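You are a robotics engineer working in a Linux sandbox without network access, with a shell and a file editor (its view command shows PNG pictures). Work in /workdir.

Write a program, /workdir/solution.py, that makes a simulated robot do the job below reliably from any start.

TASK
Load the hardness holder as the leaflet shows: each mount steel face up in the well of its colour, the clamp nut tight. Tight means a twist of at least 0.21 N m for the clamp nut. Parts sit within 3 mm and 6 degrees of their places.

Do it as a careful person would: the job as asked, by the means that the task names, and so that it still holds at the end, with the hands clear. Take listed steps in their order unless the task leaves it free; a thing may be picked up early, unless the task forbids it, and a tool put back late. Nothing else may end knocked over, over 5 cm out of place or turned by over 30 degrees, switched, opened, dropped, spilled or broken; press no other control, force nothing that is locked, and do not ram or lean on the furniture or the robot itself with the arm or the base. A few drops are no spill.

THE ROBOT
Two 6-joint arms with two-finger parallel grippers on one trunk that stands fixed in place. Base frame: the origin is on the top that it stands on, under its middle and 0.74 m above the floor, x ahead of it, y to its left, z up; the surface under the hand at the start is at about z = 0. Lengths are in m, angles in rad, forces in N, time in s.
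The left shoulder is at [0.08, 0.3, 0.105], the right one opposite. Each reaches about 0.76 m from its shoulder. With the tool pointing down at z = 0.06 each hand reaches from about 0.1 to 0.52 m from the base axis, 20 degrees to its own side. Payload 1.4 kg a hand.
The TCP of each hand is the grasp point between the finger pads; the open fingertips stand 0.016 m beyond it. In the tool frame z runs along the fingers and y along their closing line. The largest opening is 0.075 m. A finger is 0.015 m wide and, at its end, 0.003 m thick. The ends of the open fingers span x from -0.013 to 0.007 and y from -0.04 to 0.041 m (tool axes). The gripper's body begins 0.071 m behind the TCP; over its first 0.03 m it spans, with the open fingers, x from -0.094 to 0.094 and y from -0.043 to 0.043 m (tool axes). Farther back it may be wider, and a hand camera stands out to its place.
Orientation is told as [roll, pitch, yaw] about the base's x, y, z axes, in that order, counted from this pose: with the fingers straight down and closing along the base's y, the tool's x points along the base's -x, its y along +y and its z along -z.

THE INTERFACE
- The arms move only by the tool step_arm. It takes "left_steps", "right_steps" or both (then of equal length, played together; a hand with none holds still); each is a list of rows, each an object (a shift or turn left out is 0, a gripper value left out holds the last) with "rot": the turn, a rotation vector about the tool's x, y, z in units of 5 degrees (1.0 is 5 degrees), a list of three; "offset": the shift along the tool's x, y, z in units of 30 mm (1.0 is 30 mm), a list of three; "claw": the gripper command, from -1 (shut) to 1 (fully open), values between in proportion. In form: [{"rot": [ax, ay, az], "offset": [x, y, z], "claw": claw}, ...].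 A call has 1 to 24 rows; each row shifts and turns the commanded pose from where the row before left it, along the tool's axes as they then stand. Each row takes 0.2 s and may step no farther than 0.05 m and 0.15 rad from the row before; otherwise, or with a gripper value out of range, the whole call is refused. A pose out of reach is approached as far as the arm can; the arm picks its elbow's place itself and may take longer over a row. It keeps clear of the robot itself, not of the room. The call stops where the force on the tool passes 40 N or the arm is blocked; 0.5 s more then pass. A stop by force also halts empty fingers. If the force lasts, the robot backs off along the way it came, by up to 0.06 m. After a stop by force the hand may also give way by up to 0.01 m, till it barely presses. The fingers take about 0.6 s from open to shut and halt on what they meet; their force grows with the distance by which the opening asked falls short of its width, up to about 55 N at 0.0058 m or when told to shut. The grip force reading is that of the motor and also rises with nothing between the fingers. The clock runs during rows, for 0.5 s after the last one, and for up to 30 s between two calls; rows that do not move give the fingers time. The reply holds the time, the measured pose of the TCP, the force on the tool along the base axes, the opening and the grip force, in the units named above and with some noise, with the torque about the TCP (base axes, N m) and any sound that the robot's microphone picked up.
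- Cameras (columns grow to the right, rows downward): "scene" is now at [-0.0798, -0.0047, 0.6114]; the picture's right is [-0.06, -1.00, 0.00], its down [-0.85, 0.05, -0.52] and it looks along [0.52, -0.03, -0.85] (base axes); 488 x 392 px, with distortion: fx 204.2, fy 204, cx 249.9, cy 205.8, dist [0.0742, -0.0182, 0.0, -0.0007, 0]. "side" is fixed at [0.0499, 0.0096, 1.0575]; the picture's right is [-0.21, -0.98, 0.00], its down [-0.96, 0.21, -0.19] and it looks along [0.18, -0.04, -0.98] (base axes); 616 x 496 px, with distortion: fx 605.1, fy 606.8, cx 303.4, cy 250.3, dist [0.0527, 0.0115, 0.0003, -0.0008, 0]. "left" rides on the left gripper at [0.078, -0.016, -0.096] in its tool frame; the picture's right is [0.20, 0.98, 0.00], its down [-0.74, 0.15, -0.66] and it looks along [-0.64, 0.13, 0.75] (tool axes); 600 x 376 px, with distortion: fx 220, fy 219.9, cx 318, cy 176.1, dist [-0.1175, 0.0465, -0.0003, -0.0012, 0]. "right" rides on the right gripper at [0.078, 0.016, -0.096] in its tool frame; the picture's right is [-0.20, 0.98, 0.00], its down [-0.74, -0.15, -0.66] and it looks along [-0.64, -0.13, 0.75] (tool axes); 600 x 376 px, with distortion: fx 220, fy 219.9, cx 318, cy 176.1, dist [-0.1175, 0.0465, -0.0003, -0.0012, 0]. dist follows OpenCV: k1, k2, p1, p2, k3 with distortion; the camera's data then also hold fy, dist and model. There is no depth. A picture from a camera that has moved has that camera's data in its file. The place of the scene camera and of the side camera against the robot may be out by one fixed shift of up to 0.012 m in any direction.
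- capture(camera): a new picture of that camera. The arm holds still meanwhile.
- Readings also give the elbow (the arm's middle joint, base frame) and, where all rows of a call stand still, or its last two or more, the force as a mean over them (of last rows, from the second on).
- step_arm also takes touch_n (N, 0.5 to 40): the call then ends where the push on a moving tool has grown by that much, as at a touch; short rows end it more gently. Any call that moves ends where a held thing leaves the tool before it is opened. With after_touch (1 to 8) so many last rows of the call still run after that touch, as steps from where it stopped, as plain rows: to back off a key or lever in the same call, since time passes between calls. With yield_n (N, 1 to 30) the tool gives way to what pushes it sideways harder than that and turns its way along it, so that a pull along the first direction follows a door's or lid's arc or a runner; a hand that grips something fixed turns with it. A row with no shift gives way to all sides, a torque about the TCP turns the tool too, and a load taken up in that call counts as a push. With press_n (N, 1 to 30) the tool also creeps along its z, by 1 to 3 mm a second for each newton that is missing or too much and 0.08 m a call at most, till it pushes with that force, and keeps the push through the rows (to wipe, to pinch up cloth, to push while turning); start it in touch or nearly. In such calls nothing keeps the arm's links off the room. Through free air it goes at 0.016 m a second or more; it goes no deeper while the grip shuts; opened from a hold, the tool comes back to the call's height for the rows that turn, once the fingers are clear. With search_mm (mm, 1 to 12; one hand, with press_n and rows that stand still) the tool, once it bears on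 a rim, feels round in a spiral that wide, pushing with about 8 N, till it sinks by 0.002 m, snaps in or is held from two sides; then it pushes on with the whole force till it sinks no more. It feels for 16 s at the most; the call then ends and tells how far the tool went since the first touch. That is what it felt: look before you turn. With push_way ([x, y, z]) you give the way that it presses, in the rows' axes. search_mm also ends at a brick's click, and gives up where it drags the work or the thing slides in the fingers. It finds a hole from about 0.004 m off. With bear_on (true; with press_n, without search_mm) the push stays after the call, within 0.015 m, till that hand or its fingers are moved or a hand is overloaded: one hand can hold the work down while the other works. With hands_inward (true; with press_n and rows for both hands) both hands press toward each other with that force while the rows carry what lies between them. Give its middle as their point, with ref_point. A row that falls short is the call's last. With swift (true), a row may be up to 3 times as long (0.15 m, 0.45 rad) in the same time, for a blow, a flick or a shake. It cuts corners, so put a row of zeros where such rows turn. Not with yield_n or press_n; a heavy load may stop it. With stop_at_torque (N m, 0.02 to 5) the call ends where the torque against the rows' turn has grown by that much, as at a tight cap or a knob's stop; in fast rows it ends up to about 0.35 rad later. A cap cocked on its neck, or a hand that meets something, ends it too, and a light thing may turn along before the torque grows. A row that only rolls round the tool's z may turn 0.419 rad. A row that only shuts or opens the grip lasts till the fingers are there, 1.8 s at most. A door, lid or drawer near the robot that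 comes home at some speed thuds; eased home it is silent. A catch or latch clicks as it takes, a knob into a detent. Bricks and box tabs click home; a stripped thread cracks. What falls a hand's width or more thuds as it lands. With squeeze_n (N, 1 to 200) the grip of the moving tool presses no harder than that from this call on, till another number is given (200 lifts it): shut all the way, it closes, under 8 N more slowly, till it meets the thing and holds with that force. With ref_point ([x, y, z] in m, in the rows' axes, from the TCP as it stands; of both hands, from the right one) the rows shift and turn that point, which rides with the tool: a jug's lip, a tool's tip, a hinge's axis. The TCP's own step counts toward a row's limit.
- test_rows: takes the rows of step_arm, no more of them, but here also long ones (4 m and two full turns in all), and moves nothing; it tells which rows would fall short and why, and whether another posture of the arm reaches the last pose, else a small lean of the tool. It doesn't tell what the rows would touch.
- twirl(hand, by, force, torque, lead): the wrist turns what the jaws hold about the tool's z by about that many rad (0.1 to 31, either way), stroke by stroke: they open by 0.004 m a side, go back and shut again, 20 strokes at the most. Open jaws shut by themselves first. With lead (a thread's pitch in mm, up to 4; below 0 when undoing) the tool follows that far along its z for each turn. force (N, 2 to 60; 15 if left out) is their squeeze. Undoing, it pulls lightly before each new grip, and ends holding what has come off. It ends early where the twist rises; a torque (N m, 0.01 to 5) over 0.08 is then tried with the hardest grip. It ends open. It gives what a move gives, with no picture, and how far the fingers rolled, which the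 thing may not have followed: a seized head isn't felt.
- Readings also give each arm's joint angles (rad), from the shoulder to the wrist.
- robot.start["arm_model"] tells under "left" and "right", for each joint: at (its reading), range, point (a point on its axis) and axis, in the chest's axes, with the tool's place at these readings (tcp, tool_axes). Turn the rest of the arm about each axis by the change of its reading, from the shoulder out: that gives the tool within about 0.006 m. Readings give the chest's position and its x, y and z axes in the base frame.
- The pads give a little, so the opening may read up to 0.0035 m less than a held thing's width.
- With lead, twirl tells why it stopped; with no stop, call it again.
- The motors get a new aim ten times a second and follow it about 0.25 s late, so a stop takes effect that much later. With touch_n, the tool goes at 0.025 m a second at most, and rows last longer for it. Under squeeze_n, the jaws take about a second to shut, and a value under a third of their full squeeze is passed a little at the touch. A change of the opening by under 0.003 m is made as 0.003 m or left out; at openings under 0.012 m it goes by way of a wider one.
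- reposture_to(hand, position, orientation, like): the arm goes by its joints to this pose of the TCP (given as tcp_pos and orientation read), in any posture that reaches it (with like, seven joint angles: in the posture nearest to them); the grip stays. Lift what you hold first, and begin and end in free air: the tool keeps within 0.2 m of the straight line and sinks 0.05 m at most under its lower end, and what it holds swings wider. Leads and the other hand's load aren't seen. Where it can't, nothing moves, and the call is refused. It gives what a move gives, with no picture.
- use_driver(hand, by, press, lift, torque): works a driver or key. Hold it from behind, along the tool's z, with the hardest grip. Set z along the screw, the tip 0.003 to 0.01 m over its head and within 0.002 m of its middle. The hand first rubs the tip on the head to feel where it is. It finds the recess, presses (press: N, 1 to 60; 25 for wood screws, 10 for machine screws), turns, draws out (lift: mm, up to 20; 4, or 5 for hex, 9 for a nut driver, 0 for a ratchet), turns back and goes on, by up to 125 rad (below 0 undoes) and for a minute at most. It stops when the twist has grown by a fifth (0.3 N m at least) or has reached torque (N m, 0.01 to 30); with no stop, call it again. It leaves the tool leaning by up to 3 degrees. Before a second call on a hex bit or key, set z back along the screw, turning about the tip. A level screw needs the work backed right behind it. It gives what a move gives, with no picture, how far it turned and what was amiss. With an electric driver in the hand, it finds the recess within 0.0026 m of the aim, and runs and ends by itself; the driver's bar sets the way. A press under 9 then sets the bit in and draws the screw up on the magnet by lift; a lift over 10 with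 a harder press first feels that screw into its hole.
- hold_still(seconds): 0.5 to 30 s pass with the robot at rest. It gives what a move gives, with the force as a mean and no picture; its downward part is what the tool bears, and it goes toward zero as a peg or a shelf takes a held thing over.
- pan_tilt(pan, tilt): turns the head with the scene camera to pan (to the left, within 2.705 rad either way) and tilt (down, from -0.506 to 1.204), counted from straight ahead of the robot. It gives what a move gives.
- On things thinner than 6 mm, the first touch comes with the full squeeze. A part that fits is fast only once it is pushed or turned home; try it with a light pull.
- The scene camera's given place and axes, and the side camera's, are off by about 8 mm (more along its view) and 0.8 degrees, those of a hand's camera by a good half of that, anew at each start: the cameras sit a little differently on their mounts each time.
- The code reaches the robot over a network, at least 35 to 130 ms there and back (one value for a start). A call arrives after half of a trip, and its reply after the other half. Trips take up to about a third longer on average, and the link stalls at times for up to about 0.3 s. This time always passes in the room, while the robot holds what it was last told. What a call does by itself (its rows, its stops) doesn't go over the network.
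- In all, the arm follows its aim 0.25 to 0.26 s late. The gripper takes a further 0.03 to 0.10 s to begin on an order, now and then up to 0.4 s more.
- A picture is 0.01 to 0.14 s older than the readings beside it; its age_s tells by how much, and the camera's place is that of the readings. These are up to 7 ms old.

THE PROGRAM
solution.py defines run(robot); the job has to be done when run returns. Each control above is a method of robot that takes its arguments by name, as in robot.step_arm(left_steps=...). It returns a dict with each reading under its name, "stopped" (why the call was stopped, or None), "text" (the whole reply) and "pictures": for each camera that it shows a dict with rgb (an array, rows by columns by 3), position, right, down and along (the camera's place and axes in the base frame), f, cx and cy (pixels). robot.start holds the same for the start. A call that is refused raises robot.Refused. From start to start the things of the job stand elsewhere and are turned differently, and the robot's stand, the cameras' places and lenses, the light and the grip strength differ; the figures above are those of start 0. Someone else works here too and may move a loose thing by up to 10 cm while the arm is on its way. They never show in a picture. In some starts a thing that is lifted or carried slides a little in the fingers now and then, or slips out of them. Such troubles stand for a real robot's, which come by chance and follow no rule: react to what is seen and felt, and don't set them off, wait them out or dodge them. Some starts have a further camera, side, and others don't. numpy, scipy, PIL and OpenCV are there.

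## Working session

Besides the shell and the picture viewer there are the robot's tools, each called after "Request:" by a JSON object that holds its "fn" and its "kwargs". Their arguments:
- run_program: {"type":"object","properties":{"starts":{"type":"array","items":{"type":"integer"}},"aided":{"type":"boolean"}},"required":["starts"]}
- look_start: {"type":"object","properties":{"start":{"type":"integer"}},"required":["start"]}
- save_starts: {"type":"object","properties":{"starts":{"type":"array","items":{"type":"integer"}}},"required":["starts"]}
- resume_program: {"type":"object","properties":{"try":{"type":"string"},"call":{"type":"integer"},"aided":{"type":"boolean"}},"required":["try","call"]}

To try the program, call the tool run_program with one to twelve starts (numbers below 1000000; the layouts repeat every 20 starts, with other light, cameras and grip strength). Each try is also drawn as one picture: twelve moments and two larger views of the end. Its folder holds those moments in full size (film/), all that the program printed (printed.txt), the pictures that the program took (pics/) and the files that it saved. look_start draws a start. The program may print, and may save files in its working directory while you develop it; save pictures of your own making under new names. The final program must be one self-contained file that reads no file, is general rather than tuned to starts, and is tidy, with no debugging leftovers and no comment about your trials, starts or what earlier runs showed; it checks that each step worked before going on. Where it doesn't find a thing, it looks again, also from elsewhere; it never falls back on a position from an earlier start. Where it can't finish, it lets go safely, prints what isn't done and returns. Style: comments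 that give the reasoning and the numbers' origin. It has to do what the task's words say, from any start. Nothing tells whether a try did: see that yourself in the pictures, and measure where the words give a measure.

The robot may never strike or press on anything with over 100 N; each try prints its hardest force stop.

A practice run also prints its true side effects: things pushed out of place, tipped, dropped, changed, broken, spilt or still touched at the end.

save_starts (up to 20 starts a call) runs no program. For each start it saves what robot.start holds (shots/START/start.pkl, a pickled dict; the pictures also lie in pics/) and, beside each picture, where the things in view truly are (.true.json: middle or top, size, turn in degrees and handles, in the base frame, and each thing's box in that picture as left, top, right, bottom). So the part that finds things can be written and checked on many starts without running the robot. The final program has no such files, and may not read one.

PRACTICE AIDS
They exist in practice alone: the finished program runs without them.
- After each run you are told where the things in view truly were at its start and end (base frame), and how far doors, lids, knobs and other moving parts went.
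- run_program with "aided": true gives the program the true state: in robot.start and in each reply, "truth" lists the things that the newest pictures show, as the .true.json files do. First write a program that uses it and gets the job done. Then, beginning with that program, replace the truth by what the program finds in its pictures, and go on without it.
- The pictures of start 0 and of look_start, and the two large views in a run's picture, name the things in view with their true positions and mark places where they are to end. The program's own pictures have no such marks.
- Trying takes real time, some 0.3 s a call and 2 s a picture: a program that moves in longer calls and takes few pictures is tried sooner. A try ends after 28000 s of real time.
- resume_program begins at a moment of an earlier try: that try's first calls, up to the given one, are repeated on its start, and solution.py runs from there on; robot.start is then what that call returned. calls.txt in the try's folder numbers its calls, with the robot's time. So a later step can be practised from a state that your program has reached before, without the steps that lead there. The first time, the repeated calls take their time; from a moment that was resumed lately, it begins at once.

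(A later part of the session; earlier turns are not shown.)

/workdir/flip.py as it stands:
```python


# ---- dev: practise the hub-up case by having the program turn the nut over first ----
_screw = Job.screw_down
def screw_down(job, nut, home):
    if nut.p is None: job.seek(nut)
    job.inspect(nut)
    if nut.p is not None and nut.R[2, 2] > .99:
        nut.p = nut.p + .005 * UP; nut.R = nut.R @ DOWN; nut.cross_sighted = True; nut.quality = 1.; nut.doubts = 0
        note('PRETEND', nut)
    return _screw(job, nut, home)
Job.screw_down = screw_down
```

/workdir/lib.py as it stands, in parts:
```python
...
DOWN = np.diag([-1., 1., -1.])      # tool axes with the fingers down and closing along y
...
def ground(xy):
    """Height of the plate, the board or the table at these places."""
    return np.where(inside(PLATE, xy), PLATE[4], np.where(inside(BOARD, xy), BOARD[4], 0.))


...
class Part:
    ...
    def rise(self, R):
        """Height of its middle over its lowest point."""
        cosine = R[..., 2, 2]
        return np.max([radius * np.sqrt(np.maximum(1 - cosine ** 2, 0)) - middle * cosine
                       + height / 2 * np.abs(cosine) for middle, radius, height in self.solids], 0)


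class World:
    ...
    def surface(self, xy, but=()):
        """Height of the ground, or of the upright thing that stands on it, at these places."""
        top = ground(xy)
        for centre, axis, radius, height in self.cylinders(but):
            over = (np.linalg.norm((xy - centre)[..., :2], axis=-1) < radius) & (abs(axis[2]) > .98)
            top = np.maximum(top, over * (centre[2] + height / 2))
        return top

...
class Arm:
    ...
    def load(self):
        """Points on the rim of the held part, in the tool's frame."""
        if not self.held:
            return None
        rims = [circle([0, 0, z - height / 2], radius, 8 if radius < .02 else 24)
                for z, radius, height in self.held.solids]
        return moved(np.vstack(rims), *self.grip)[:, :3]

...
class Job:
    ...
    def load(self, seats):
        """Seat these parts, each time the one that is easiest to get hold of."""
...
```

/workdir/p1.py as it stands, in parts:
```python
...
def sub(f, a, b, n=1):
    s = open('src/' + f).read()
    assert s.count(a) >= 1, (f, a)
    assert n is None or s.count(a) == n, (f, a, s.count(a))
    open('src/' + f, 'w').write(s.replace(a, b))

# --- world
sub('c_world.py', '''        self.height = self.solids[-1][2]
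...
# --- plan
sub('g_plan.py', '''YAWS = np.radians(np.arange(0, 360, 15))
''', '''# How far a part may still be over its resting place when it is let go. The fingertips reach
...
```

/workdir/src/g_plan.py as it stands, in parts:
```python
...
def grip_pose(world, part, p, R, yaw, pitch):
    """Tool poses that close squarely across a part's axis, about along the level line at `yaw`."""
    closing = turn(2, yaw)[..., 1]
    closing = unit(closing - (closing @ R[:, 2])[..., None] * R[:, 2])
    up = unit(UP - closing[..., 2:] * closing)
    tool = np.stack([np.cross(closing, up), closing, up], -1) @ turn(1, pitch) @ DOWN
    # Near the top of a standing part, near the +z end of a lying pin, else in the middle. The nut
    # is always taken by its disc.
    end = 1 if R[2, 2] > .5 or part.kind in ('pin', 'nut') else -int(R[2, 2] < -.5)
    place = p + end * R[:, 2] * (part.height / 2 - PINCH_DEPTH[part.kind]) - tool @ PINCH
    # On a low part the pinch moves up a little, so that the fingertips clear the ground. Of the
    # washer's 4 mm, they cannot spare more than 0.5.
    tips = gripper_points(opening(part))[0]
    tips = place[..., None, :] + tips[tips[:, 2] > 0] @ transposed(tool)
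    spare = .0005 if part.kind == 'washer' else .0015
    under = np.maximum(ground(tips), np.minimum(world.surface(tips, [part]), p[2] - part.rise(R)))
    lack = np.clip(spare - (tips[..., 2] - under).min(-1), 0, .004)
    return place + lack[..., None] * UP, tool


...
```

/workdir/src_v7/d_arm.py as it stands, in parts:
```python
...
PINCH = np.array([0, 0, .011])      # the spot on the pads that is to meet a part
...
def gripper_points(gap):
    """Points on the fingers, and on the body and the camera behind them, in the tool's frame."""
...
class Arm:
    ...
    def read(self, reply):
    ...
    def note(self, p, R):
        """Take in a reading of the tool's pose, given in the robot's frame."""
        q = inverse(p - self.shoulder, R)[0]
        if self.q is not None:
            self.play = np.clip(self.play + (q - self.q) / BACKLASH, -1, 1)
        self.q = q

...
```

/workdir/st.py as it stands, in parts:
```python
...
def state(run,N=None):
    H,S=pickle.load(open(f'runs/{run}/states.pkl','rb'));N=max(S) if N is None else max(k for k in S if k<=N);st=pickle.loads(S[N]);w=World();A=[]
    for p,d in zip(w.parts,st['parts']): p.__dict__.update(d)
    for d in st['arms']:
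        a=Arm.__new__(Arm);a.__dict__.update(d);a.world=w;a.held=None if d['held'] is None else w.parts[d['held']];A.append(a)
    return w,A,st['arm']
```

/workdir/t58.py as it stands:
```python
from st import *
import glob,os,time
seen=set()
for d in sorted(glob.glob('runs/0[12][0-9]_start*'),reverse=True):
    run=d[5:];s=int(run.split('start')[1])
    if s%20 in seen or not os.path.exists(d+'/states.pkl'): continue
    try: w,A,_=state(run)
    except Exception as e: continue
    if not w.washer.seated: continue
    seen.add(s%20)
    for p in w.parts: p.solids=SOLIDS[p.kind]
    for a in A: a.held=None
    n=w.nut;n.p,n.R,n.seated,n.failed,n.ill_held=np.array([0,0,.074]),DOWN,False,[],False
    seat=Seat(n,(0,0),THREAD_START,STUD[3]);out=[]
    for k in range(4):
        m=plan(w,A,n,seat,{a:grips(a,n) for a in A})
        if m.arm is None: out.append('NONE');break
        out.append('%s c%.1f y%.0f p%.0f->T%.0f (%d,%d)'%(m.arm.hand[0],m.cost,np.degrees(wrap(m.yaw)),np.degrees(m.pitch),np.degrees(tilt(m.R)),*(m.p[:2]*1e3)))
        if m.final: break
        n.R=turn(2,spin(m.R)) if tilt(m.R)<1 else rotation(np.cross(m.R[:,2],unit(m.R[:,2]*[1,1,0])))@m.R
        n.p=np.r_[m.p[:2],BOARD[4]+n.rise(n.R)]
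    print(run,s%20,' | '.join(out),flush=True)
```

```bash
cd /workdir && for s in 180 182 187 193 197; do echo == $s; sed -n '/PRETEND/,$p' runs/025_start$s/out.txt | grep -E "PRETEND|HUB|plan|put|INTERR|GAVE|STUCK|SEATED|seek|set down" | cut -c1-190 | head -24; done
```

```text
== 180
383 PRETEND clamp (52.7 269.5 23.0 T180 y0) q1.0  true(53 269 18 T0 y26)
383 plan clamp (52.7 269.5 23.0 T180 y0) q1.0  true(53 269 18 T0 y26) left cost 21.3 yaw 240 pitch 40 relay [-55.  190.   28.6] T100
401 put clamp (49.7 269.7 48.7 T179 y84) q1.0  true(50 270 43 T1 y26) left cost 18.8 yaw 0 pitch 0 relay [-55.  190.   28.6] T100
409   set down clamp (-51.9 190.7 27.5 T90 y105) q0.0  true(-55 190 27 T90 y46)
412 plan clamp (-51.6 194.1 27.5 T90 y106) q2.9 inferred true(-55 190 27 T90 y46) right cost 6.2 yaw 46 pitch -40 FINAL [ 0.  0. 83.] T0
427 put clamp (-54.5 192.3 55.5 T89 y106) q1.0 inferred true(-57 189 54 T91 y47) right cost 3.8 yaw 0 pitch 0 FINAL [ 0.  0. 83.] T0
452 SEATED clamp (-0.1 -0.1 69.0 T0 y0) q0.0  true(0 0 74 T180 y-35)
452 HUB UP clamp (0.0 0.0 74.0 T180 y0) q1.0  true(0 0 74 T180 y-35)
452 plan clamp (0.0 0.0 74.0 T180 y0) q1.0  true(0 0 74 T180 y-35) left cost 20.2 yaw 180 pitch 48 relay [-55.  190.   27.8] T92
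467 put clamp (-1.3 2.5 94.2 T178 y-95) q1.0  true(-1 3 93 T179 y-46) left cost 16.7 yaw 0 pitch 0 relay [-55.  190.   27.8] T92
476   set down clamp (-55.7 191.0 27.5 T90 y44) q0.0  true(-57 189 27 T90 y45)
479 plan clamp (-57.1 189.7 27.5 T90 y44) q3.4 inferred true(-57 189 27 T90 y45) right cost 6.2 yaw 45 pitch -40 FINAL [ 0.  0. 83.] T0
491 INTERRUPTED a part has slipped out of the fingers
495 seek clamp ?
497 seek clamp (-57.2 188.2 27.5 T90 y-139) q0.0  true(-57 188 27 T90 y42)
499 plan clamp (-57.4 188.1 27.5 T90 y-139) q3.9 inferred true(-57 188 27 T90 y42) left cost 7.8 yaw -139 pitch 32 relay [-55. 190.  21.] T18
514 put clamp (-58.7 187.5 54.3 T89 y-139) q1.0 inferred true(-59 187 55 T89 y43) left cost 6.1 yaw 0 pitch 0 relay [-55. 190.  21.] T18
523   set down clamp (-56.4 191.5 18.0 T0 y-135) q0.0 inferred true(-53 194 18 T0 y91)
525 plan clamp (-53.6 195.1 18.0 T0 y-135) q4.4 inferred true(-53 194 18 T0 y91) right cost 0.2 yaw 30 pitch -8 FINAL [ 0.  0. 83.] T0
541 put clamp (-53.6 192.5 43.7 T1 y-135) q1.0 inferred true(-54 192 43 T0 y90) right cost 0.1 yaw 0 pitch 0 FINAL [ 0.  0. 83.] T0
555 SEATED clamp (0.1 -0.1 83.0 T0 y-120) q1.0 inferred true(0 0 83 T0 y106)
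707 SEATED clamp (0.1 -0.2 73.9 T0 y-120) q1.0 inferred true(0 0 74 T0 y84)
== 182
390 PRETEND clamp (140.5 225.7 23.0 T180 y0) q1.0  true(141 225 18 T0 y-78)
390 plan clamp (140.5 225.7 23.0 T180 y0) q1.0  true(141 225 18 T0 y-78) left cost 21.3 yaw 330 pitch -40 relay [ 15.  220.   27.8] T92
401 put clamp (137.3 227.6 47.7 T179 y-63) q1.0  true(138 227 41 T2 y-76) left cost 18.6 yaw 0 pitch 0 relay [ 15.  220.   27.8] T92
409   set down clamp (11.4 220.2 27.5 T90 y59) q0.0  true(11 215 27 T90 y90)
411 plan clamp (10.6 217.7 24.4 T47 y121) q2.1 inferred true(11 215 27 T90 y90) left cost 2.0 yaw 269 pitch -16 FINAL [ 0.  0. 83.] T0
423 put clamp (8.8 215.5 53.5 T48 y120) q1.0 inferred true(10 216 56 T90 y88) left cost 1.7 yaw 0 pitch 0 FINAL [ 0.  0. 83.] T0
433   STUCK
441   STUCK
449   STUCK
449 INTERRUPTED the part does not go in
449 put clamp (0.2 -4.0 88.1 T1 y-90) q1.0 inferred true(1 -2 91 T41 y-159) left cost 3.5 yaw 0 pitch 0 relay [-20.  130.   20.7] T16
458   set down clamp (-31.9 121.5 18.0 T0 y62) q3.5 inferred true(-31 121 18 T0 y-15)
458 plan clamp (-31.9 121.5 18.0 T0 y62) q3.5 inferred true(-31 121 18 T0 y-15) right cost 0.2 yaw 150 pitch 0 FINAL [ 0.  0. 83.] T0
473 put clamp (-33.2 120.7 46.7 T0 y62) q1.0 inferred true(-32 121 46 T0 y-14) right cost 0.1 yaw 0 pitch 0 FINAL [ 0.  0. 83.] T0
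493 SEATED clamp (-0.3 -0.5 83.0 T0 y60) q1.0 inferred true(0 0 83 T0 y-16)
594 SEATED clamp (-0.2 -0.4 73.9 T0 y60) q1.0 inferred true(0 0 74 T0 y-43)
== 187
379 PRETEND clamp (-119.2 79.1 13.1 T180 y0) q1.0  true(-119 79 8 T0 y18)
379 plan clamp (-119.2 79.1 13.1 T180 y0) q1.0  true(-119 79 8 T0 y18) left cost 21.8 yaw 315 pitch -40 relay [-55.  190.   28.6] T100
393 put clamp (-119.2 82.1 51.4 T178 y-118) q1.0  true(-119 83 35 T1 y17) left cost 18.1 yaw 0 pitch 0 relay [-55.  190.   28.5] T98
402   set down clamp (-50.5 189.0 27.5 T90 y0) q0.0  true(-46 182 27 T90 y92)
404 plan clamp (-43.7 185.9 27.4 T90 y0) q3.2 inferred true(-46 182 27 T90 y92) right cost 6.2 yaw 45 pitch -40 FINAL [ 0.  0. 83.] T0
417 put clamp (-44.6 180.5 50.6 T89 y-1) q1.0 inferred true(-47 177 50 T91 y-33) right cost 3.8 yaw 0 pitch 0 FINAL [ 0.  0. 83.] T0
442 SEATED clamp (0.7 0.1 69.2 T0 y0) q0.0  true(1 0 74 T180 y-165)
442 HUB UP clamp (0.0 0.0 74.1 T180 y0) q1.0  true(1 0 74 T180 y-165)
442 plan clamp (0.0 0.0 74.1 T180 y0) q1.0  true(1 0 74 T180 y-165) left cost 20.2 yaw 60 pitch 48 relay [-20.  220.   27.8] T92
457 put clamp (-2.5 1.7 96.0 T178 y-79) q1.0  true(-2 1 96 T178 y-165) left cost 16.7 yaw 0 pitch 0 relay [-20.  220.   27.7] T92
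466   set down clamp (-19.0 221.0 27.5 T90 y-60) q0.0  true(-19 221 27 T90 y60)
469 plan clamp (-19.3 220.9 27.5 T90 y-60) q3.1 inferred true(-19 221 27 T90 y60) right cost 6.7 yaw 61 pitch -32 FINAL [ 0.  0. 83.] T0
486 put clamp (-21.2 215.4 49.2 T88 y-59) q1.0 inferred true(-20 215 49 T88 y62) right cost 5.2 yaw 0 pitch 0 FINAL [ 0.  0. 83.] T0
501 SEATED clamp (-0.0 -0.0 82.9 T0 y165) q1.0 inferred true(0 0 83 T0 y-30)
596 SEATED clamp (-0.0 0.4 74.1 T0 y165) q1.0 inferred true(0 0 74 T0 y-57)
== 193
450 PRETEND clamp (36.8 249.5 23.1 T180 y0) q1.0  true(37 249 18 T0 y151)
450 plan clamp (36.8 249.5 23.1 T180 y0) q1.0  true(37 249 18 T0 y151) left cost 21.3 yaw 255 pitch 40 relay [ -55.  -200.    28.6] T100
465 put clamp (36.8 246.7 51.1 T179 y153) q1.0  true(37 247 45 T1 y152) left cost 18.8 yaw 0 pitch 0 relay [ -55.  -200.    28.6] T100
474   set down clamp (-54.3 -200.8 27.5 T90 y-150) q0.0  true(-49 -201 27 T90 y95)
479 plan clamp (-52.3 -198.8 27.5 T90 y-150) q2.9 inferred true(-49 -201 27 T90 y95) right cost 7.8 yaw -45 pitch 32 relay [  85. -170.   21.] T18
492 put clamp (-49.6 -198.3 56.2 T89 y-150) q1.0 inferred true(-46 -202 55 T91 y71) right cost 6.2 yaw 0 pitch 0 relay [  85. -170.   21.] T18
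501   set down clamp (83.6 -171.0 18.0 T0 y0) q0.0 inferred true(82 -170 18 T180 y-167)
503 plan clamp (81.4 -170.9 18.0 T0 y0) q4.8 inferred true(82 -170 18 T180 y-167) right cost 0.3 yaw 60 pitch -8 FINAL [ 0.  0. 83.] T0
505 INTERRUPTED the part is not where it was
507 plan clamp (81.3 -170.8 18.0 T0 y0) q4.7 inferred true(82 -170 18 T180 y-167) right cost 0.3 yaw 285 pitch -8 FINAL [ 0.  0. 83.] T0
521 put clamp (79.3 -167.6 43.5 T1 y0) q1.0 inferred true(80 -170 45 T179 y-166) right cost 0.3 yaw 0 pitch 0 FINAL [ 0.  0. 83.] T0
545 SEATED clamp (0.4 -0.1 69.1 T0 y0) q0.0  true(0 0 74 T180 y-45)
545 HUB UP clamp (0.0 0.0 74.0 T180 y0) q1.0  true(0 0 74 T180 y-45)
545 plan clamp (0.0 0.0 74.0 T180 y0) q1.0  true(0 0 74 T180 y-45) left cost 20.1 yaw 195 pitch 48 relay [ -55.  -200.    27.8] T92
560 put clamp (-1.0 1.8 98.5 T179 y-115) q1.0  true(-1 2 98 T178 y-46) left cost 16.7 yaw 0 pitch 0 relay [ -55.  -200.    27.8] T92
569   set down clamp (-54.4 -200.4 27.5 T90 y149) q0.0  true(-51 -197 27 T90 y134)
574 plan clamp (-50.7 -198.6 27.5 T90 y149) q3.1 inferred true(-51 -197 27 T90 y134) right cost 7.8 yaw -46 pitch 32 relay [  85. -170.   21.] T18
587 put clamp (-47.0 -197.0 55.2 T89 y150) q1.0 inferred true(-47 -197 54 T89 y134) right cost 6.2 yaw 0 pitch 0 relay [  85. -170.   21.] T18
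596   set down clamp (84.5 -170.7 18.0 T0 y-60) q0.0 inferred true(84 -173 18 T0 y-30)
598 plan clamp (83.5 -173.5 18.0 T0 y-60) q4.1 inferred true(84 -173 18 T0 y-30) right cost 0.3 yaw 75 pitch -8 FINAL [ 0.  0. 83.] T0
609 put clamp (82.8 -173.1 46.7 T1 y-60) q1.0 inferred true(83 -173 46 T0 y-29) right cost 0.2 yaw 0 pitch 0 FINAL [ 0.  0. 83.] T0
623 SEATED clamp (0.0 -0.1 83.1 T0 y-75) q1.0 inferred true(0 0 83 T0 y-44)
727 SEATED clamp (-0.2 0.2 74.1 T0 y-75) q1.0 inferred true(0 0 74 T0 y-69)
== 197
464 PRETEND clamp (87.8 321.6 23.0 T180 y0) q1.0  true(88 321 18 T0 y117)
464 plan clamp (87.8 321.6 23.0 T180 y0) q1.0  true(88 321 18 T0 y117) left cost 22.0 yaw 240 pitch 40 relay [ -55.  -140.    28.6] T100
474 INTERRUPTED something holds the hand back
476 plan clamp (87.8 321.6 23.0 T180 y0) q1.0  true(88 321 18 T0 y117) left cost 22.0 yaw 60 pitch -40 relay [-55.  190.   27.8] T92
487 INTERRUPTED a part has slipped out of the fingers
491 seek clamp (86.9 323.6 20.1 T18 y-80) q0.0  true(89 323 18 T0 y116)
493 plan clamp (87.2 323.0 19.9 T14 y-80) q3.0 inferred true(89 323 18 T0 y116) left cost 0.8 yaw -19 pitch 0 FINAL [ 0.  0. 83.] T0
504 put clamp (89.9 322.1 45.3 T0 y-80) q1.0 inferred true(90 322 46 T0 y116) left cost 1.2 yaw 0 pitch 0 FINAL [ 0.  0. 83.] T0
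525 SEATED clamp (0.4 -0.2 82.9 T0 y135) q1.0 inferred true(0 0 83 T0 y-30)
679 SEATED clamp (0.1 -0.0 74.0 T0 y135) q1.0 inferred true(0 0 74 T0 y-54)
```

```bash
cd /workdir && sed -n '/PRETEND/,$p' runs/025_start185/out.txt | cut -c1-230 | head -90
```

```text
482 PRETEND clamp (48.5 141.6 23.0 T180 y0) q1.0  true(49 140 18 T0 y-4)
482 plan clamp (48.5 141.6 23.0 T180 y0) q1.0  true(49 140 18 T0 y-4) right cost 21.3 yaw 165 pitch 40 relay [-55.  160.   28.6] T100
494   shut 34.2
495   feel clamp (49.0 140.4 23.2 T180 y84) q1.0  true(49 140 18 T0 y-4) fix 0.81/111 sup 0.85 grip [ 2.3 -0.2  9.4] [-36.8   0.2] gap 34.2 F [-0.3 -0.8  6.4]
497   feel clamp (46.7 137.5 44.0 T178 y96) q1.0  true(47 137 39 T2 y-4) fix 0.83/152 sup 0.83 grip [ 2.5 -0.2  9.1] [-36.8   0.2] gap 34.2 F [-0.3 -0.2 -2.8]
497 put clamp (46.7 137.5 44.0 T178 y96) q1.0  true(47 137 39 T2 y-4) right cost 18.9 yaw 0 pitch 0 relay [-55.  190.   28.6] T100
501   feel clamp (-55.1 188.8 31.2 T101 y-150) q1.0  true(-51 192 30 T79 y-132) fix 0.62/98 sup 0.84 grip [ 2.5 -0.2  9.1] [-36.8   0.2] gap 34.2 F [ 0.1  0.2 -0.2]
505   set down clamp (-54.8 190.3 27.5 T90 y-150) q0.0  true(-50 189 27 T90 y-132)
507 inspect clamp (-54.8 190.3 27.5 T90 y-150) q0.0  true(-50 189 27 T90 y-132)
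509 inspect clamp (-54.3 185.1 27.5 T90 y-147) q3.7  true(-50 189 27 T90 y-132)
509 plan clamp (-54.3 185.1 27.5 T90 y-147) q3.7 inferred true(-50 189 27 T90 y-132) left cost 6.2 yaw 228 pitch -40 FINAL [ 0.  0. 83.] T0
514   pick clamp (-54.4 185.4 27.2 T90 y-147) q1.0 inferred true(-50 189 27 T90 y-132) fix 0.51/292 err [-21.   -5.2 -23.5]
516   pick clamp (-54.1 185.9 27.1 T90 y-147) q1.0 inferred true(-50 189 27 T90 y-132) fix 0.45/267 err [-10.2  -0.6 -12. ]
518   pick clamp (-53.8 185.3 26.6 T90 y-147) q1.0 inferred true(-50 189 27 T90 y-132) fix 0.42/270 err [ 1.  -0.7  1.3]
520   shut 32.8
521   feel clamp (-54.9 185.7 26.6 T90 y-147) q1.0 inferred true(-51 189 27 T90 y-131) fix 0.45/299 sup 0.78 grip [-3.5  0.1 11.5] [43.8  0.2] gap 32.8 F [-0.3  0.2  3.6]
523   feel clamp (-54.8 186.6 57.1 T90 y-147) q1.0 inferred true(-50 191 57 T91 y-131) fix 0.52/313 sup 0.75 grip [-3.6  0.2 11.6] [43.8  0.2] gap 32.8 F [-0.3  0.3 -2.8]
523 put clamp (-54.8 186.6 57.1 T90 y-147) q1.0 inferred true(-50 191 57 T91 y-131) left cost 3.8 yaw 0 pitch 0 FINAL [ 0.  0. 83.] T0
525   feel clamp (-6.3 -3.5 98.8 T1 y164) q1.0 inferred true(-6 -3 104 T179 y179) fix 0.88/346 sup 0.83 grip [-3.5  0.2 11.5] [43.8  0.2] gap 32.8 F [-0.5 -0.6  1.1]
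528   feel clamp (-1.2 0.3 90.3 T0 y165) q1.0 inferred true(-1 1 95 T179 y-180) fix 0.86/312 sup 0.78 grip [-3.5  0.2 11.6] [43.8  0.2] gap 32.8 F [-0.9  0.3  0.7]
530   feel clamp (-0.4 0.5 86.5 T0 y165) q1.0 inferred true(0 1 92 T179 y-180) fix 0.85/311 sup 0.81 grip [-3.6  0.2 11.6] [43.8  0.2] gap 32.8 F [-0.8  0.4  0.6]
530   lined up 0.7 yaw 0.0
532   feel clamp (-1.1 -0.0 80.4 T1 y165) q1.0 inferred true(-1 0 85 T178 y-180) fix 0.83/306 sup 0.81 grip [-3.5  0.2 11.5] [43.8  0.2] gap 32.8 F [ 1.4 -0.4  2.1]
534   feel clamp (-0.8 0.3 78.5 T1 y165) q1.0 inferred true(-1 1 84 T178 y-180) fix 0.82/303 sup 0.84 grip [-3.5  0.2 11.6] [43.8  0.2] gap 32.8 F [ 0.6 -0.4  1.8]
537   check 0.48 42 [-0.6  0.2 -0. ]
540   check 0.18 42 [-0.1 -0.2 -0. ]
543   check 0.34 46 [ 0.   0.3 -0.1]
547   check 0.34 46 [ 0.  -0.1 -0.1]
549   check 0.27 46 [-0.1  0.  -0. ]
551   check 0.70 46 [ 0.2 -0.2  0.1]
551 SEATED clamp (0.2 -0.2 68.9 T0 y0) q0.0  true(0 -1 74 T180 y-178)
551 HUB UP clamp (0.0 0.0 73.9 T180 y0) q1.0  true(0 -1 74 T180 y-178)
551 plan clamp (0.0 0.0 73.9 T180 y0) q1.0  true(0 -1 74 T180 y-178) left cost 20.2 yaw 180 pitch 48 relay [-55.  190.   27.8] T92
562   shut 33.0
563   feel clamp (0.3 -0.3 73.9 T180 y17) q1.0  true(0 0 74 T180 y-179) fix 0.84/295 sup 0.82 grip [3.8 0.2 7.7] [-42.7  -0.3] gap 33.0 F [-0.4  1.5  2.1]
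565   feel clamp (-0.6 -0.2 87.2 T178 y-18) q1.0  true(0 0 87 T178 y-179) fix 0.56/302 sup 0.71 grip [3.8 0.2 7.7] [-42.7  -0.3] gap 33.0 F [ 3.5 -1.7 -6.2]
565 put clamp (-0.6 -0.2 87.2 T178 y-18) q1.0  true(0 0 87 T178 y-179) left cost 16.6 yaw 0 pitch 0 relay [-55.  190.   27.8] T92
569   feel clamp (-66.3 192.1 26.6 T90 y42) q1.0  true(-65 195 29 T123 y-135) fix 0.32/339 sup 0.59 grip [4.  0.2 7.6] [-42.7  -0.3] gap 32.8 F [-1.2  0.9  5.5]
573   set down clamp (-66.6 191.8 27.5 T90 y42) q0.0  true(-75 189 23 T161 y-128)
576 inspect clamp (-66.6 191.8 27.5 T90 y42) q0.0  true(-75 189 23 T161 y-128)
579 inspect clamp (-66.6 191.8 27.5 T90 y42) q0.0  true(-75 189 23 T161 y-128)
581 inspect clamp (-74.6 188.6 20.5 T14 y36) q2.3  true(-75 189 23 T161 y-128)
581 plan clamp (-74.6 188.6 20.5 T14 y36) q2.3 inferred true(-75 189 23 T161 y-128) right cost 0.3 yaw 154 pitch 0 FINAL [ 0.  0. 83.] T0
587   pick clamp (-74.5 186.2 21.1 T20 y34) q2.7 inferred true(-75 189 23 T161 y-128) fix 0.60/60 err [  1.4  23.8 -30.2]
587 INTERRUPTED things are not as they were seen before
587 plan clamp (-74.5 186.2 21.1 T20 y34) q2.7 inferred true(-75 189 23 T161 y-128) left cost 0.7 yaw 258 pitch 0 FINAL [ 0.  0. 83.] T0
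592   pick clamp (-75.4 188.9 21.0 T20 y34) q1.0 inferred true(-75 189 23 T161 y-128) fix 0.82/129 err [ -2.3  -0.3 -30.7]
594   pick clamp (-75.8 189.2 20.9 T21 y34) q1.0 inferred true(-75 189 23 T161 y-128) fix 0.86/111 err [ -0.    0.6 -16.5]
596   pick clamp (-75.8 189.3 20.9 T21 y34) q1.0 inferred true(-75 189 23 T161 y-128) fix 0.81/87 err [-0.8 -0.3  0.1]
598   shut 34.7
599   feel clamp (-76.2 185.4 16.6 T32 y33) q1.0 inferred true(-76 189 23 T161 y-129) fix 0.81/90 sup 0.94 grip [-4.   0.1 17.8] [30.3 -0.2] gap 34.7 F [-0.9 -0.4  5.4]
601   feel clamp (-76.8 186.4 47.6 T32 y33) q1.0 inferred true(-76 190 54 T162 y-129) fix 0.82/132 sup 0.91 grip [-4.   0.1 17.6] [30.3 -0.2] gap 34.7 F [ 0.4 -0.1 -3.2]
601 put clamp (-76.8 186.4 47.6 T32 y33) q1.0 inferred true(-76 190 54 T162 y-129) left cost 3.7 yaw 0 pitch 0 relay [ 15.  160.   20.7] T16
605   feel clamp (15.0 161.3 25.6 T16 y-180) q1.0 inferred true(14 160 32 T178 y15) fix 0.74/102 sup 0.89 grip [-3.8 -0.1 17.4] [30.3 -0.2] gap 34.7 F [ 0.7 -1.   0.3]
609   set down clamp (14.6 159.0 18.0 T0 y-180) q3.2 inferred true(15 160 18 T180 y16)
609 plan clamp (14.6 159.0 18.0 T0 y-180) q3.2 inferred true(15 160 18 T180 y16) right cost 0.2 yaw 60 pitch -8 FINAL [ 0.  0. 83.] T0
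613   pick clamp (14.2 158.7 17.9 T0 y-180) q1.0 inferred true(15 160 18 T180 y16) fix 0.79/108 err [ -8.3   3.8 -34.5]
615   pick clamp (14.2 158.7 17.9 T0 y-180) q0.0 inferred true(15 160 18 T180 y16) fix 0.79/105 err [  1.3   0.7 -11.6]
615 INTERRUPTED the part is not where it was
617 inspect clamp (15.4 160.0 18.0 T0 y-180) q4.9 inferred true(15 160 18 T180 y16)
617 plan clamp (15.4 160.0 18.0 T0 y-180) q4.9 inferred true(15 160 18 T180 y16) right cost 0.2 yaw 0 pitch -8 FINAL [ 0.  0. 83.] T0
620   pick clamp (12.2 161.8 17.9 T0 y-180) q2.5 inferred true(15 160 18 T180 y16) fix 0.64/205 err [ -9.6  -2.2 -37.5]
622   pick clamp (12.5 161.8 18.0 T0 y-180) q2.8 inferred true(15 160 18 T180 y16) fix 0.66/193 err [ -3.3  -1.9 -16. ]
624   pick clamp (12.5 161.8 18.0 T0 y-180) q0.0 inferred true(15 160 18 T180 y16) fix 0.64/173 err [ 0.2 -2.  -0.2]
624 INTERRUPTED the part is not where it was
626 inspect clamp (15.8 160.8 18.0 T0 y-180) q3.9 inferred true(15 160 18 T180 y16)
626 plan clamp (15.8 160.8 18.0 T0 y-180) q3.9 inferred true(15 160 18 T180 y16) right cost 0.3 yaw 105 pitch -8 FINAL [ 0.  0. 83.] T0
629   pick clamp (15.2 158.3 18.0 T0 y-180) q1.0 inferred true(15 160 18 T180 y16) fix 0.76/94 err [ -5.2   0.2 -32.6]
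631   pick clamp (15.2 158.3 18.0 T0 y-180) q0.0 inferred true(15 160 18 T180 y16) fix 0.70/101 err [ -1.4   1.4 -15. ]
631 INTERRUPTED the part is not where it was
633 inspect clamp (15.1 160.1 18.0 T0 y-180) q4.9 inferred true(15 160 18 T180 y16)
633 plan clamp (15.1 160.1 18.0 T0 y-180) q4.9 inferred true(15 160 18 T180 y16) right cost 0.4 yaw 165 pitch 8 FINAL [ 0.  0. 83.] T0
635   pick clamp (17.2 159.5 17.9 T0 y-180) q1.0 inferred true(15 160 18 T180 y16) fix 0.61/124 err [  4.6   2.1 -34.7]
637   pick clamp (16.9 160.2 18.0 T0 y-180) q3.4 inferred true(15 160 18 T180 y16) fix 0.57/108 err [  2.3   2.1 -15. ]
639   pick clamp (18.9 157.5 22.4 T30 y-180) q3.2 inferred true(15 160 18 T180 y16) fix 0.59/99 err [-4.6 -3.1  3.8]
641   pick clamp (17.7 159.3 22.4 T30 y-180) q1.0 inferred true(15 160 18 T180 y16) fix 0.58/104 err [-0.5  1.  -2.4]
643   pick clamp (19.3 157.4 22.4 T29 y-180) q1.0 inferred true(15 160 18 T180 y16) fix 0.58/103 err [-2.4 -2.9  0.3]
645   shut 32.5
646   feel clamp (18.0 159.5 14.4 T29 y-180) q1.0 inferred true(19 160 18 T180 y31) fix 0.57/104 sup 0.85 grip [-2.4  0.4 20.8] [34.6  0.8] gap 32.5 F [-1.8 -3.7  0. ]
648   feel clamp (16.6 159.2 39.8 T30 y-180) q1.0 inferred true(18 159 43 T180 y31) fix 0.58/124 sup 0.90 grip [-2.5  0.4 20.8] [34.6  0.8] gap 32.5 F [-1.  -0.6 -2.6]
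648 put clamp (16.6 159.2 39.8 T30 y-180) q1.0 inferred true(18 159 43 T180 y31) right cost 3.9 yaw 0 pitch 0 relay [  50.  -230.    20.3] T13
652   feel clamp (49.1 -229.0 25.0 T13 y105) q1.0 inferred true(50 -229 28 T165 y-45) fix 0.98/60 sup 0.90 grip [-2.4  0.4 20.8] [34.6  0.8] gap 32.5 F [0.1 0.5 1.3]
656   set down clamp (48.4 -231.4 17.9 T0 y105) q4.6 inferred true(49 -231 18 T180 y-44)
656 plan clamp (48.4 -231.4 17.9 T0 y105) q4.6 inferred true(49 -231 18 T180 y-44) right cost 0.2 yaw 270 pitch -8 FINAL [ 0.  0. 83.] T0
659   pick clamp (49.3 -228.5 17.8 T0 y105) q1.0 inferred true(49 -231 18 T180 y-44) fix 0.94/59 err [ -7.5  -1.9 -34.9]
661   pick clamp (49.4 -227.9 17.8 T0 y105) q1.0 inferred true(49 -231 18 T180 y-44) fix 0.91/55 err [ -5.4   1.  -17.2]
663   pick clamp (49.2 -227.1 17.7 T0 y105) q1.0 inferred true(49 -231 18 T180 y-44) fix 0.90/53 err [-0.8  0.9  0.7]
665   shut 32.8
666   feel clamp (50.0 -227.4 17.5 T0 y105) q1.0 inferred true(50 -231 18 T180 y-45) fix 0.93/53 sup 0.70 grip [ 0.8  0.1 13. ] [-7.9 -0.2] gap 32.8 F [ 0.1 -1.4  3.5]
668   feel clamp (52.2 -228.5 50.7 T1 y105) q1.0 inferred true(52 -231 52 T179 y-45) fix 0.90/60 sup 0.78 grip [ 0.8  0.2 13.3] [-7.9 -0.2] gap 32.8 F [ 0.  -0.6 -2.2]
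```

```bash
cd /workdir && export OMP_NUM_THREADS=1 OPENBLAS_NUM_THREADS=1 && python3 - <<'E'
import pickle,numpy as np
L=pickle.load(open('runs/025_start185/log.pkl','rb'));H=np.array([.28,-.1,0]);last={}
for e in L[1:]:
    if e[1]<540: continue
    for t in e[3].get('truth') or []:
        if t['name'] in('window cover','clamp washer'):
            c=np.round((np.array(t['centre'])-H)*1e3)
            if t['name'] not in last or np.abs(c-last[t['name']]).max()>2: print(e[1],t['name'],c,t['tilt']);last[t['name']]=c
for e in L[1:]:
    if 562<=e[1]<=569 and e[0]=='step_arm': print(e[1],len(e[2]['left_steps']),e[3]['left_tcp_pos'],e[3]['left_contact_force'],e[3]['stopped'])
E
sed -n '/PRETEND/,$p' runs/025_start185/out.txt | tail -n +91 | grep -vE "  pick|  feel|search" | cut -c1-170 | head -40
```

```text
540 window cover [ 0. -1. 52.] 0
540 clamp washer [ 0.  0. 64.] 0
564 window cover [ 0.  0. 65.] 2
564 clamp washer [ 0.  1. 77.] 2
566 window cover [-86. 159.  85.] 65
566 clamp washer [-74. 172.  77.] 71
568 window cover [-127.  116.   26.] 12
568 clamp washer [-222.  117.    2.] 0
562 2 [0.2778, -0.0873, 0.0721] [-0.4, 1.5, 2.1] None
564 6 [0.2766, -0.0873, 0.0874] [3.5, -1.7, -6.2] None
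566 23 [0.2099, 0.0859, 0.0929] [0.3, 1.2, 15.4] None
568 7 [0.2128, 0.1024, 0.0377] [-1.2, 0.9, 5.5] None
668 put clamp (52.2 -228.5 50.7 T1 y105) q1.0 inferred true(52 -231 52 T179 y-45) right cost 0.1 yaw 0 pitch 0 FINAL [ 0.  0. 83.] T0
675   lined up 1.0 yaw 0.0
681   lined up 0.7 yaw -0.3
688   check 0.31 46 [ 0.1 -0.3  0. ]
690   check 0.27 46 [-0.2 -0.2 -0.1]
692   check 0.33 46 [ 0.   0.1 -0. ]
694   check 0.27 46 [-0.3  0.  -0. ]
696   check 0.32 46 [0.2 0.1 0. ]
698   check 0.39 46 [-0.3 -0.4 -0.1]
700   check 0.38 46 [-0.3  0.2 -0.1]
702 seek clamp ?
704 seek clamp ?
706 seek clamp ?
706 cross (array([ -5.2, -29. ,  64.3]), np.float64(0.06470662100417725))
708 seek clamp ?
710 seek clamp ?
712 seek clamp ?
712 cross (array([ 9.5, -5.8, 73.9]), np.float64(0.17378661136513932))
714 seek clamp ?
716 seek clamp ?
718 seek clamp ?
718 cross (array([  0.4, -46.4,  50. ]), np.float64(0.15081344793984025))
788 inspect clamp (-48.4 109.0 24.6 T54 y179) q0.0  true(0 0 38 T180 y84)
790 inspect clamp ?
790 GAVE UP the clamp nut would not go to its place
792 seek clamp ?
794 seek clamp ?
796 seek clamp ?
796 cross (array([-32.1,  99.3,  20.9]), np.float64(0.09124539055424631))
798 seek clamp ?
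800 seek clamp ?
802 seek clamp ?
802 cross (array([57.3, 60.7, 44.5]), np.float64(0.07689734459295774))
804 seek clamp ?
806 seek clamp (-50.1 94.7 24.7 T48 y161) q0.0  true(0 0 38 T180 y84)
808 inspect clamp (-50.1 94.7 24.7 T48 y161) q0.0  true(0 0 38 T180 y84)
810 inspect clamp (-50.1 94.7 24.7 T48 y161) q0.0  true(0 0 38 T180 y84)
812 inspect clamp ?
814 seek clamp ?
816 seek clamp ?
```

```bash
cd /workdir && export OMP_NUM_THREADS=1 OPENBLAS_NUM_THREADS=1 && grep -n "^PINCH" -B3 src/d_arm.py; cat > p23.py <<'E'
exec(open('p1.py').read().split('# --- world')[0])
sub('g_plan.py','''    under = np.maximum(ground(tips), np.minimum(world.surface(tips, [part]), p[2] - part.rise(R)))
    lack = np.clip(spare - (tips[..., 2] - under).min(-1), 0, .004)
''','''    under = p[2] - part.rise(R)
    # Below the nut the fingers would catch the cover's boss, which is just as wide.
    if part.kind != 'nut':
        under = np.minimum(under, world.surface(tips, [part]))
    lack = np.clip(spare - (tips[..., 2] - np.maximum(under, ground(tips))).min(-1), 0, .004)
''')
E
python3 p23.py && cat >> flip.py <<'E'
_check_stud, _set_down, COUNT = Job.check_stud, Job.set_down, dict(up=0, again=0)
def check_stud(job, part, seat):
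    _check_stud(job, part, seat)
    COUNT['up'] += part.p is not None and part.R[2, 2] < -.5
def set_down(job, part, move):
    _set_down(job, part, move)
    if part.kind == 'nut' and part.p is not None and abs(part.R[2, 2]) < .1 and COUNT['again'] < min(COUNT['up'], 2):
        COUNT['again'] += 1; part.p = part.p + .005 * part.R[:, 2]; part.R = part.R @ DOWN; note('AGAIN', part)
Job.check_stud, Job.set_down = check_stud, set_down
E
./build.sh flip.py && python3 - <<'E'
from st import *
w,A,_=state('025_start185',551)
n=w.nut;n.p,n.R=np.array([0,0,.074]),DOWN
for pitch in (-40,0,48):
    p,R=grip_pose(w,n,n.p,n.R,np.array(np.pi),np.radians(pitch));t=gripper_points(.033)[0]
    print(pitch,'lowest tip',((p+t@R.T)[:,2].min()*1e3).round(1),'pinch',(p+R@PINCH)*1e3)
E
python3 t58.py | cut -c1-110 | head -20
```

```text
3-# ------------------------------------------------------------------------------------------------
4-
5-WIDEST = .075
6:PINCH = np.array([0, 0, .011])      # the spot on the pads that is to meet a part
-40 lowest tip 67.4 pinch [ 0.  0. 75.]
0 lowest tip 67.5 pinch [ 0.   0.  71.5]
48 lowest tip 67.5 pinch [ 0.    0.   73.89]
025_start197 17 r c20.1 y165 p48->T92 (-55,159) | l c7.9 y-135 p-24->T0 (0,0)
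025_start193 13 l c20.1 y-165 p48->T92 (-55,-199) | r c7.8 y-45 p32->T18 (85,-169) | r c0.3 y0 p-8->T0 (0,0)
025_start187 7 l c20.2 y60 p48->T92 (-19,220) | r c6.7 y60 p-32->T0 (0,0)
025_start185 5 l c20.2 y-180 p48->T92 (-55,190) | r c6.2 y45 p-40->T0 (0,0)
025_start182 2 l c20.3 y60 p48->T92 (-19,220) | r c6.7 y60 p-32->T0 (0,0)
025_start180 0 l c20.2 y-180 p48->T92 (-55,190) | r c6.2 y45 p-40->T0 (0,0)
022_start129 9 l c20.2 y-165 p48->T92 (-55,-139) | r c6.8 y135 p-32->T0 (0,0)
022_start121 1 r c20.2 y150 p48->T92 (-55,190) | l c6.4 y-135 p-40->T0 (0,0)
021_start118 18 l c20.2 y45 p48->T92 (-55,190) | r c6.2 y45 p-40->T0 (0,0)
021_start115 15 r c20.2 y165 p48->T92 (-55,190) | l c7.7 y45 p32->T18 (-55,130) | l c0.2 y-135 p-8->T0 (0,0)
021_start110 10 r c20.1 y-60 p48->T92 (-55,159) | l c7.9 y-135 p-24->T0 (0,0)
020_start99 19 l c20.2 y-180 p48->T92 (-19,220) | r c6.7 y60 p-32->T0 (0,0)
020_start96 16 r c20.1 y-60 p48->T92 (-55,190) | l c7.7 y-135 p-24->T0 (0,0)
020_start94 14 l c20.1 y60 p48->T92 (-55,-169) | r c7.9 y-45 p32->T18 (-55,-139) | r c0.4 y0 p-8->T0 (0,0)
020_start92 12 r c20.2 y-60 p48->T92 (-19,-139) | r c7.7 y-30 p32->T18 (85,-169) | r c0.2 y0 p-8->T0 (0,0)
020_start91 11 l c20.2 y75 p48->T92 (-55,-199) | r c7.7 y-45 p32->T18 (-19,130) | l c0.3 y-105 p-8->T0 (0,0)
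020_start83 3 l c20.4 y60 p48->T92 (-19,220) | r c6.7 y60 p-32->T0 (0,0)
019_start68 8 l c20.2 y-180 p48->T92 (-19,220) | r c6.7 y60 p-32->T0 (0,0)
019_start66 6 l c20.2 y45 p48->T92 (-19,159) | l c7.5 y30 p32->T18 (-19,159) | r c0.1 y165 p0->T0 (0,0)
018_start44 4 r c20.2 y165 p48->T92 (-55,130) | l c7.7 y30 p32->T18 (15,190) | l c0.2 y-105 p-8->T0 (0,0)
```

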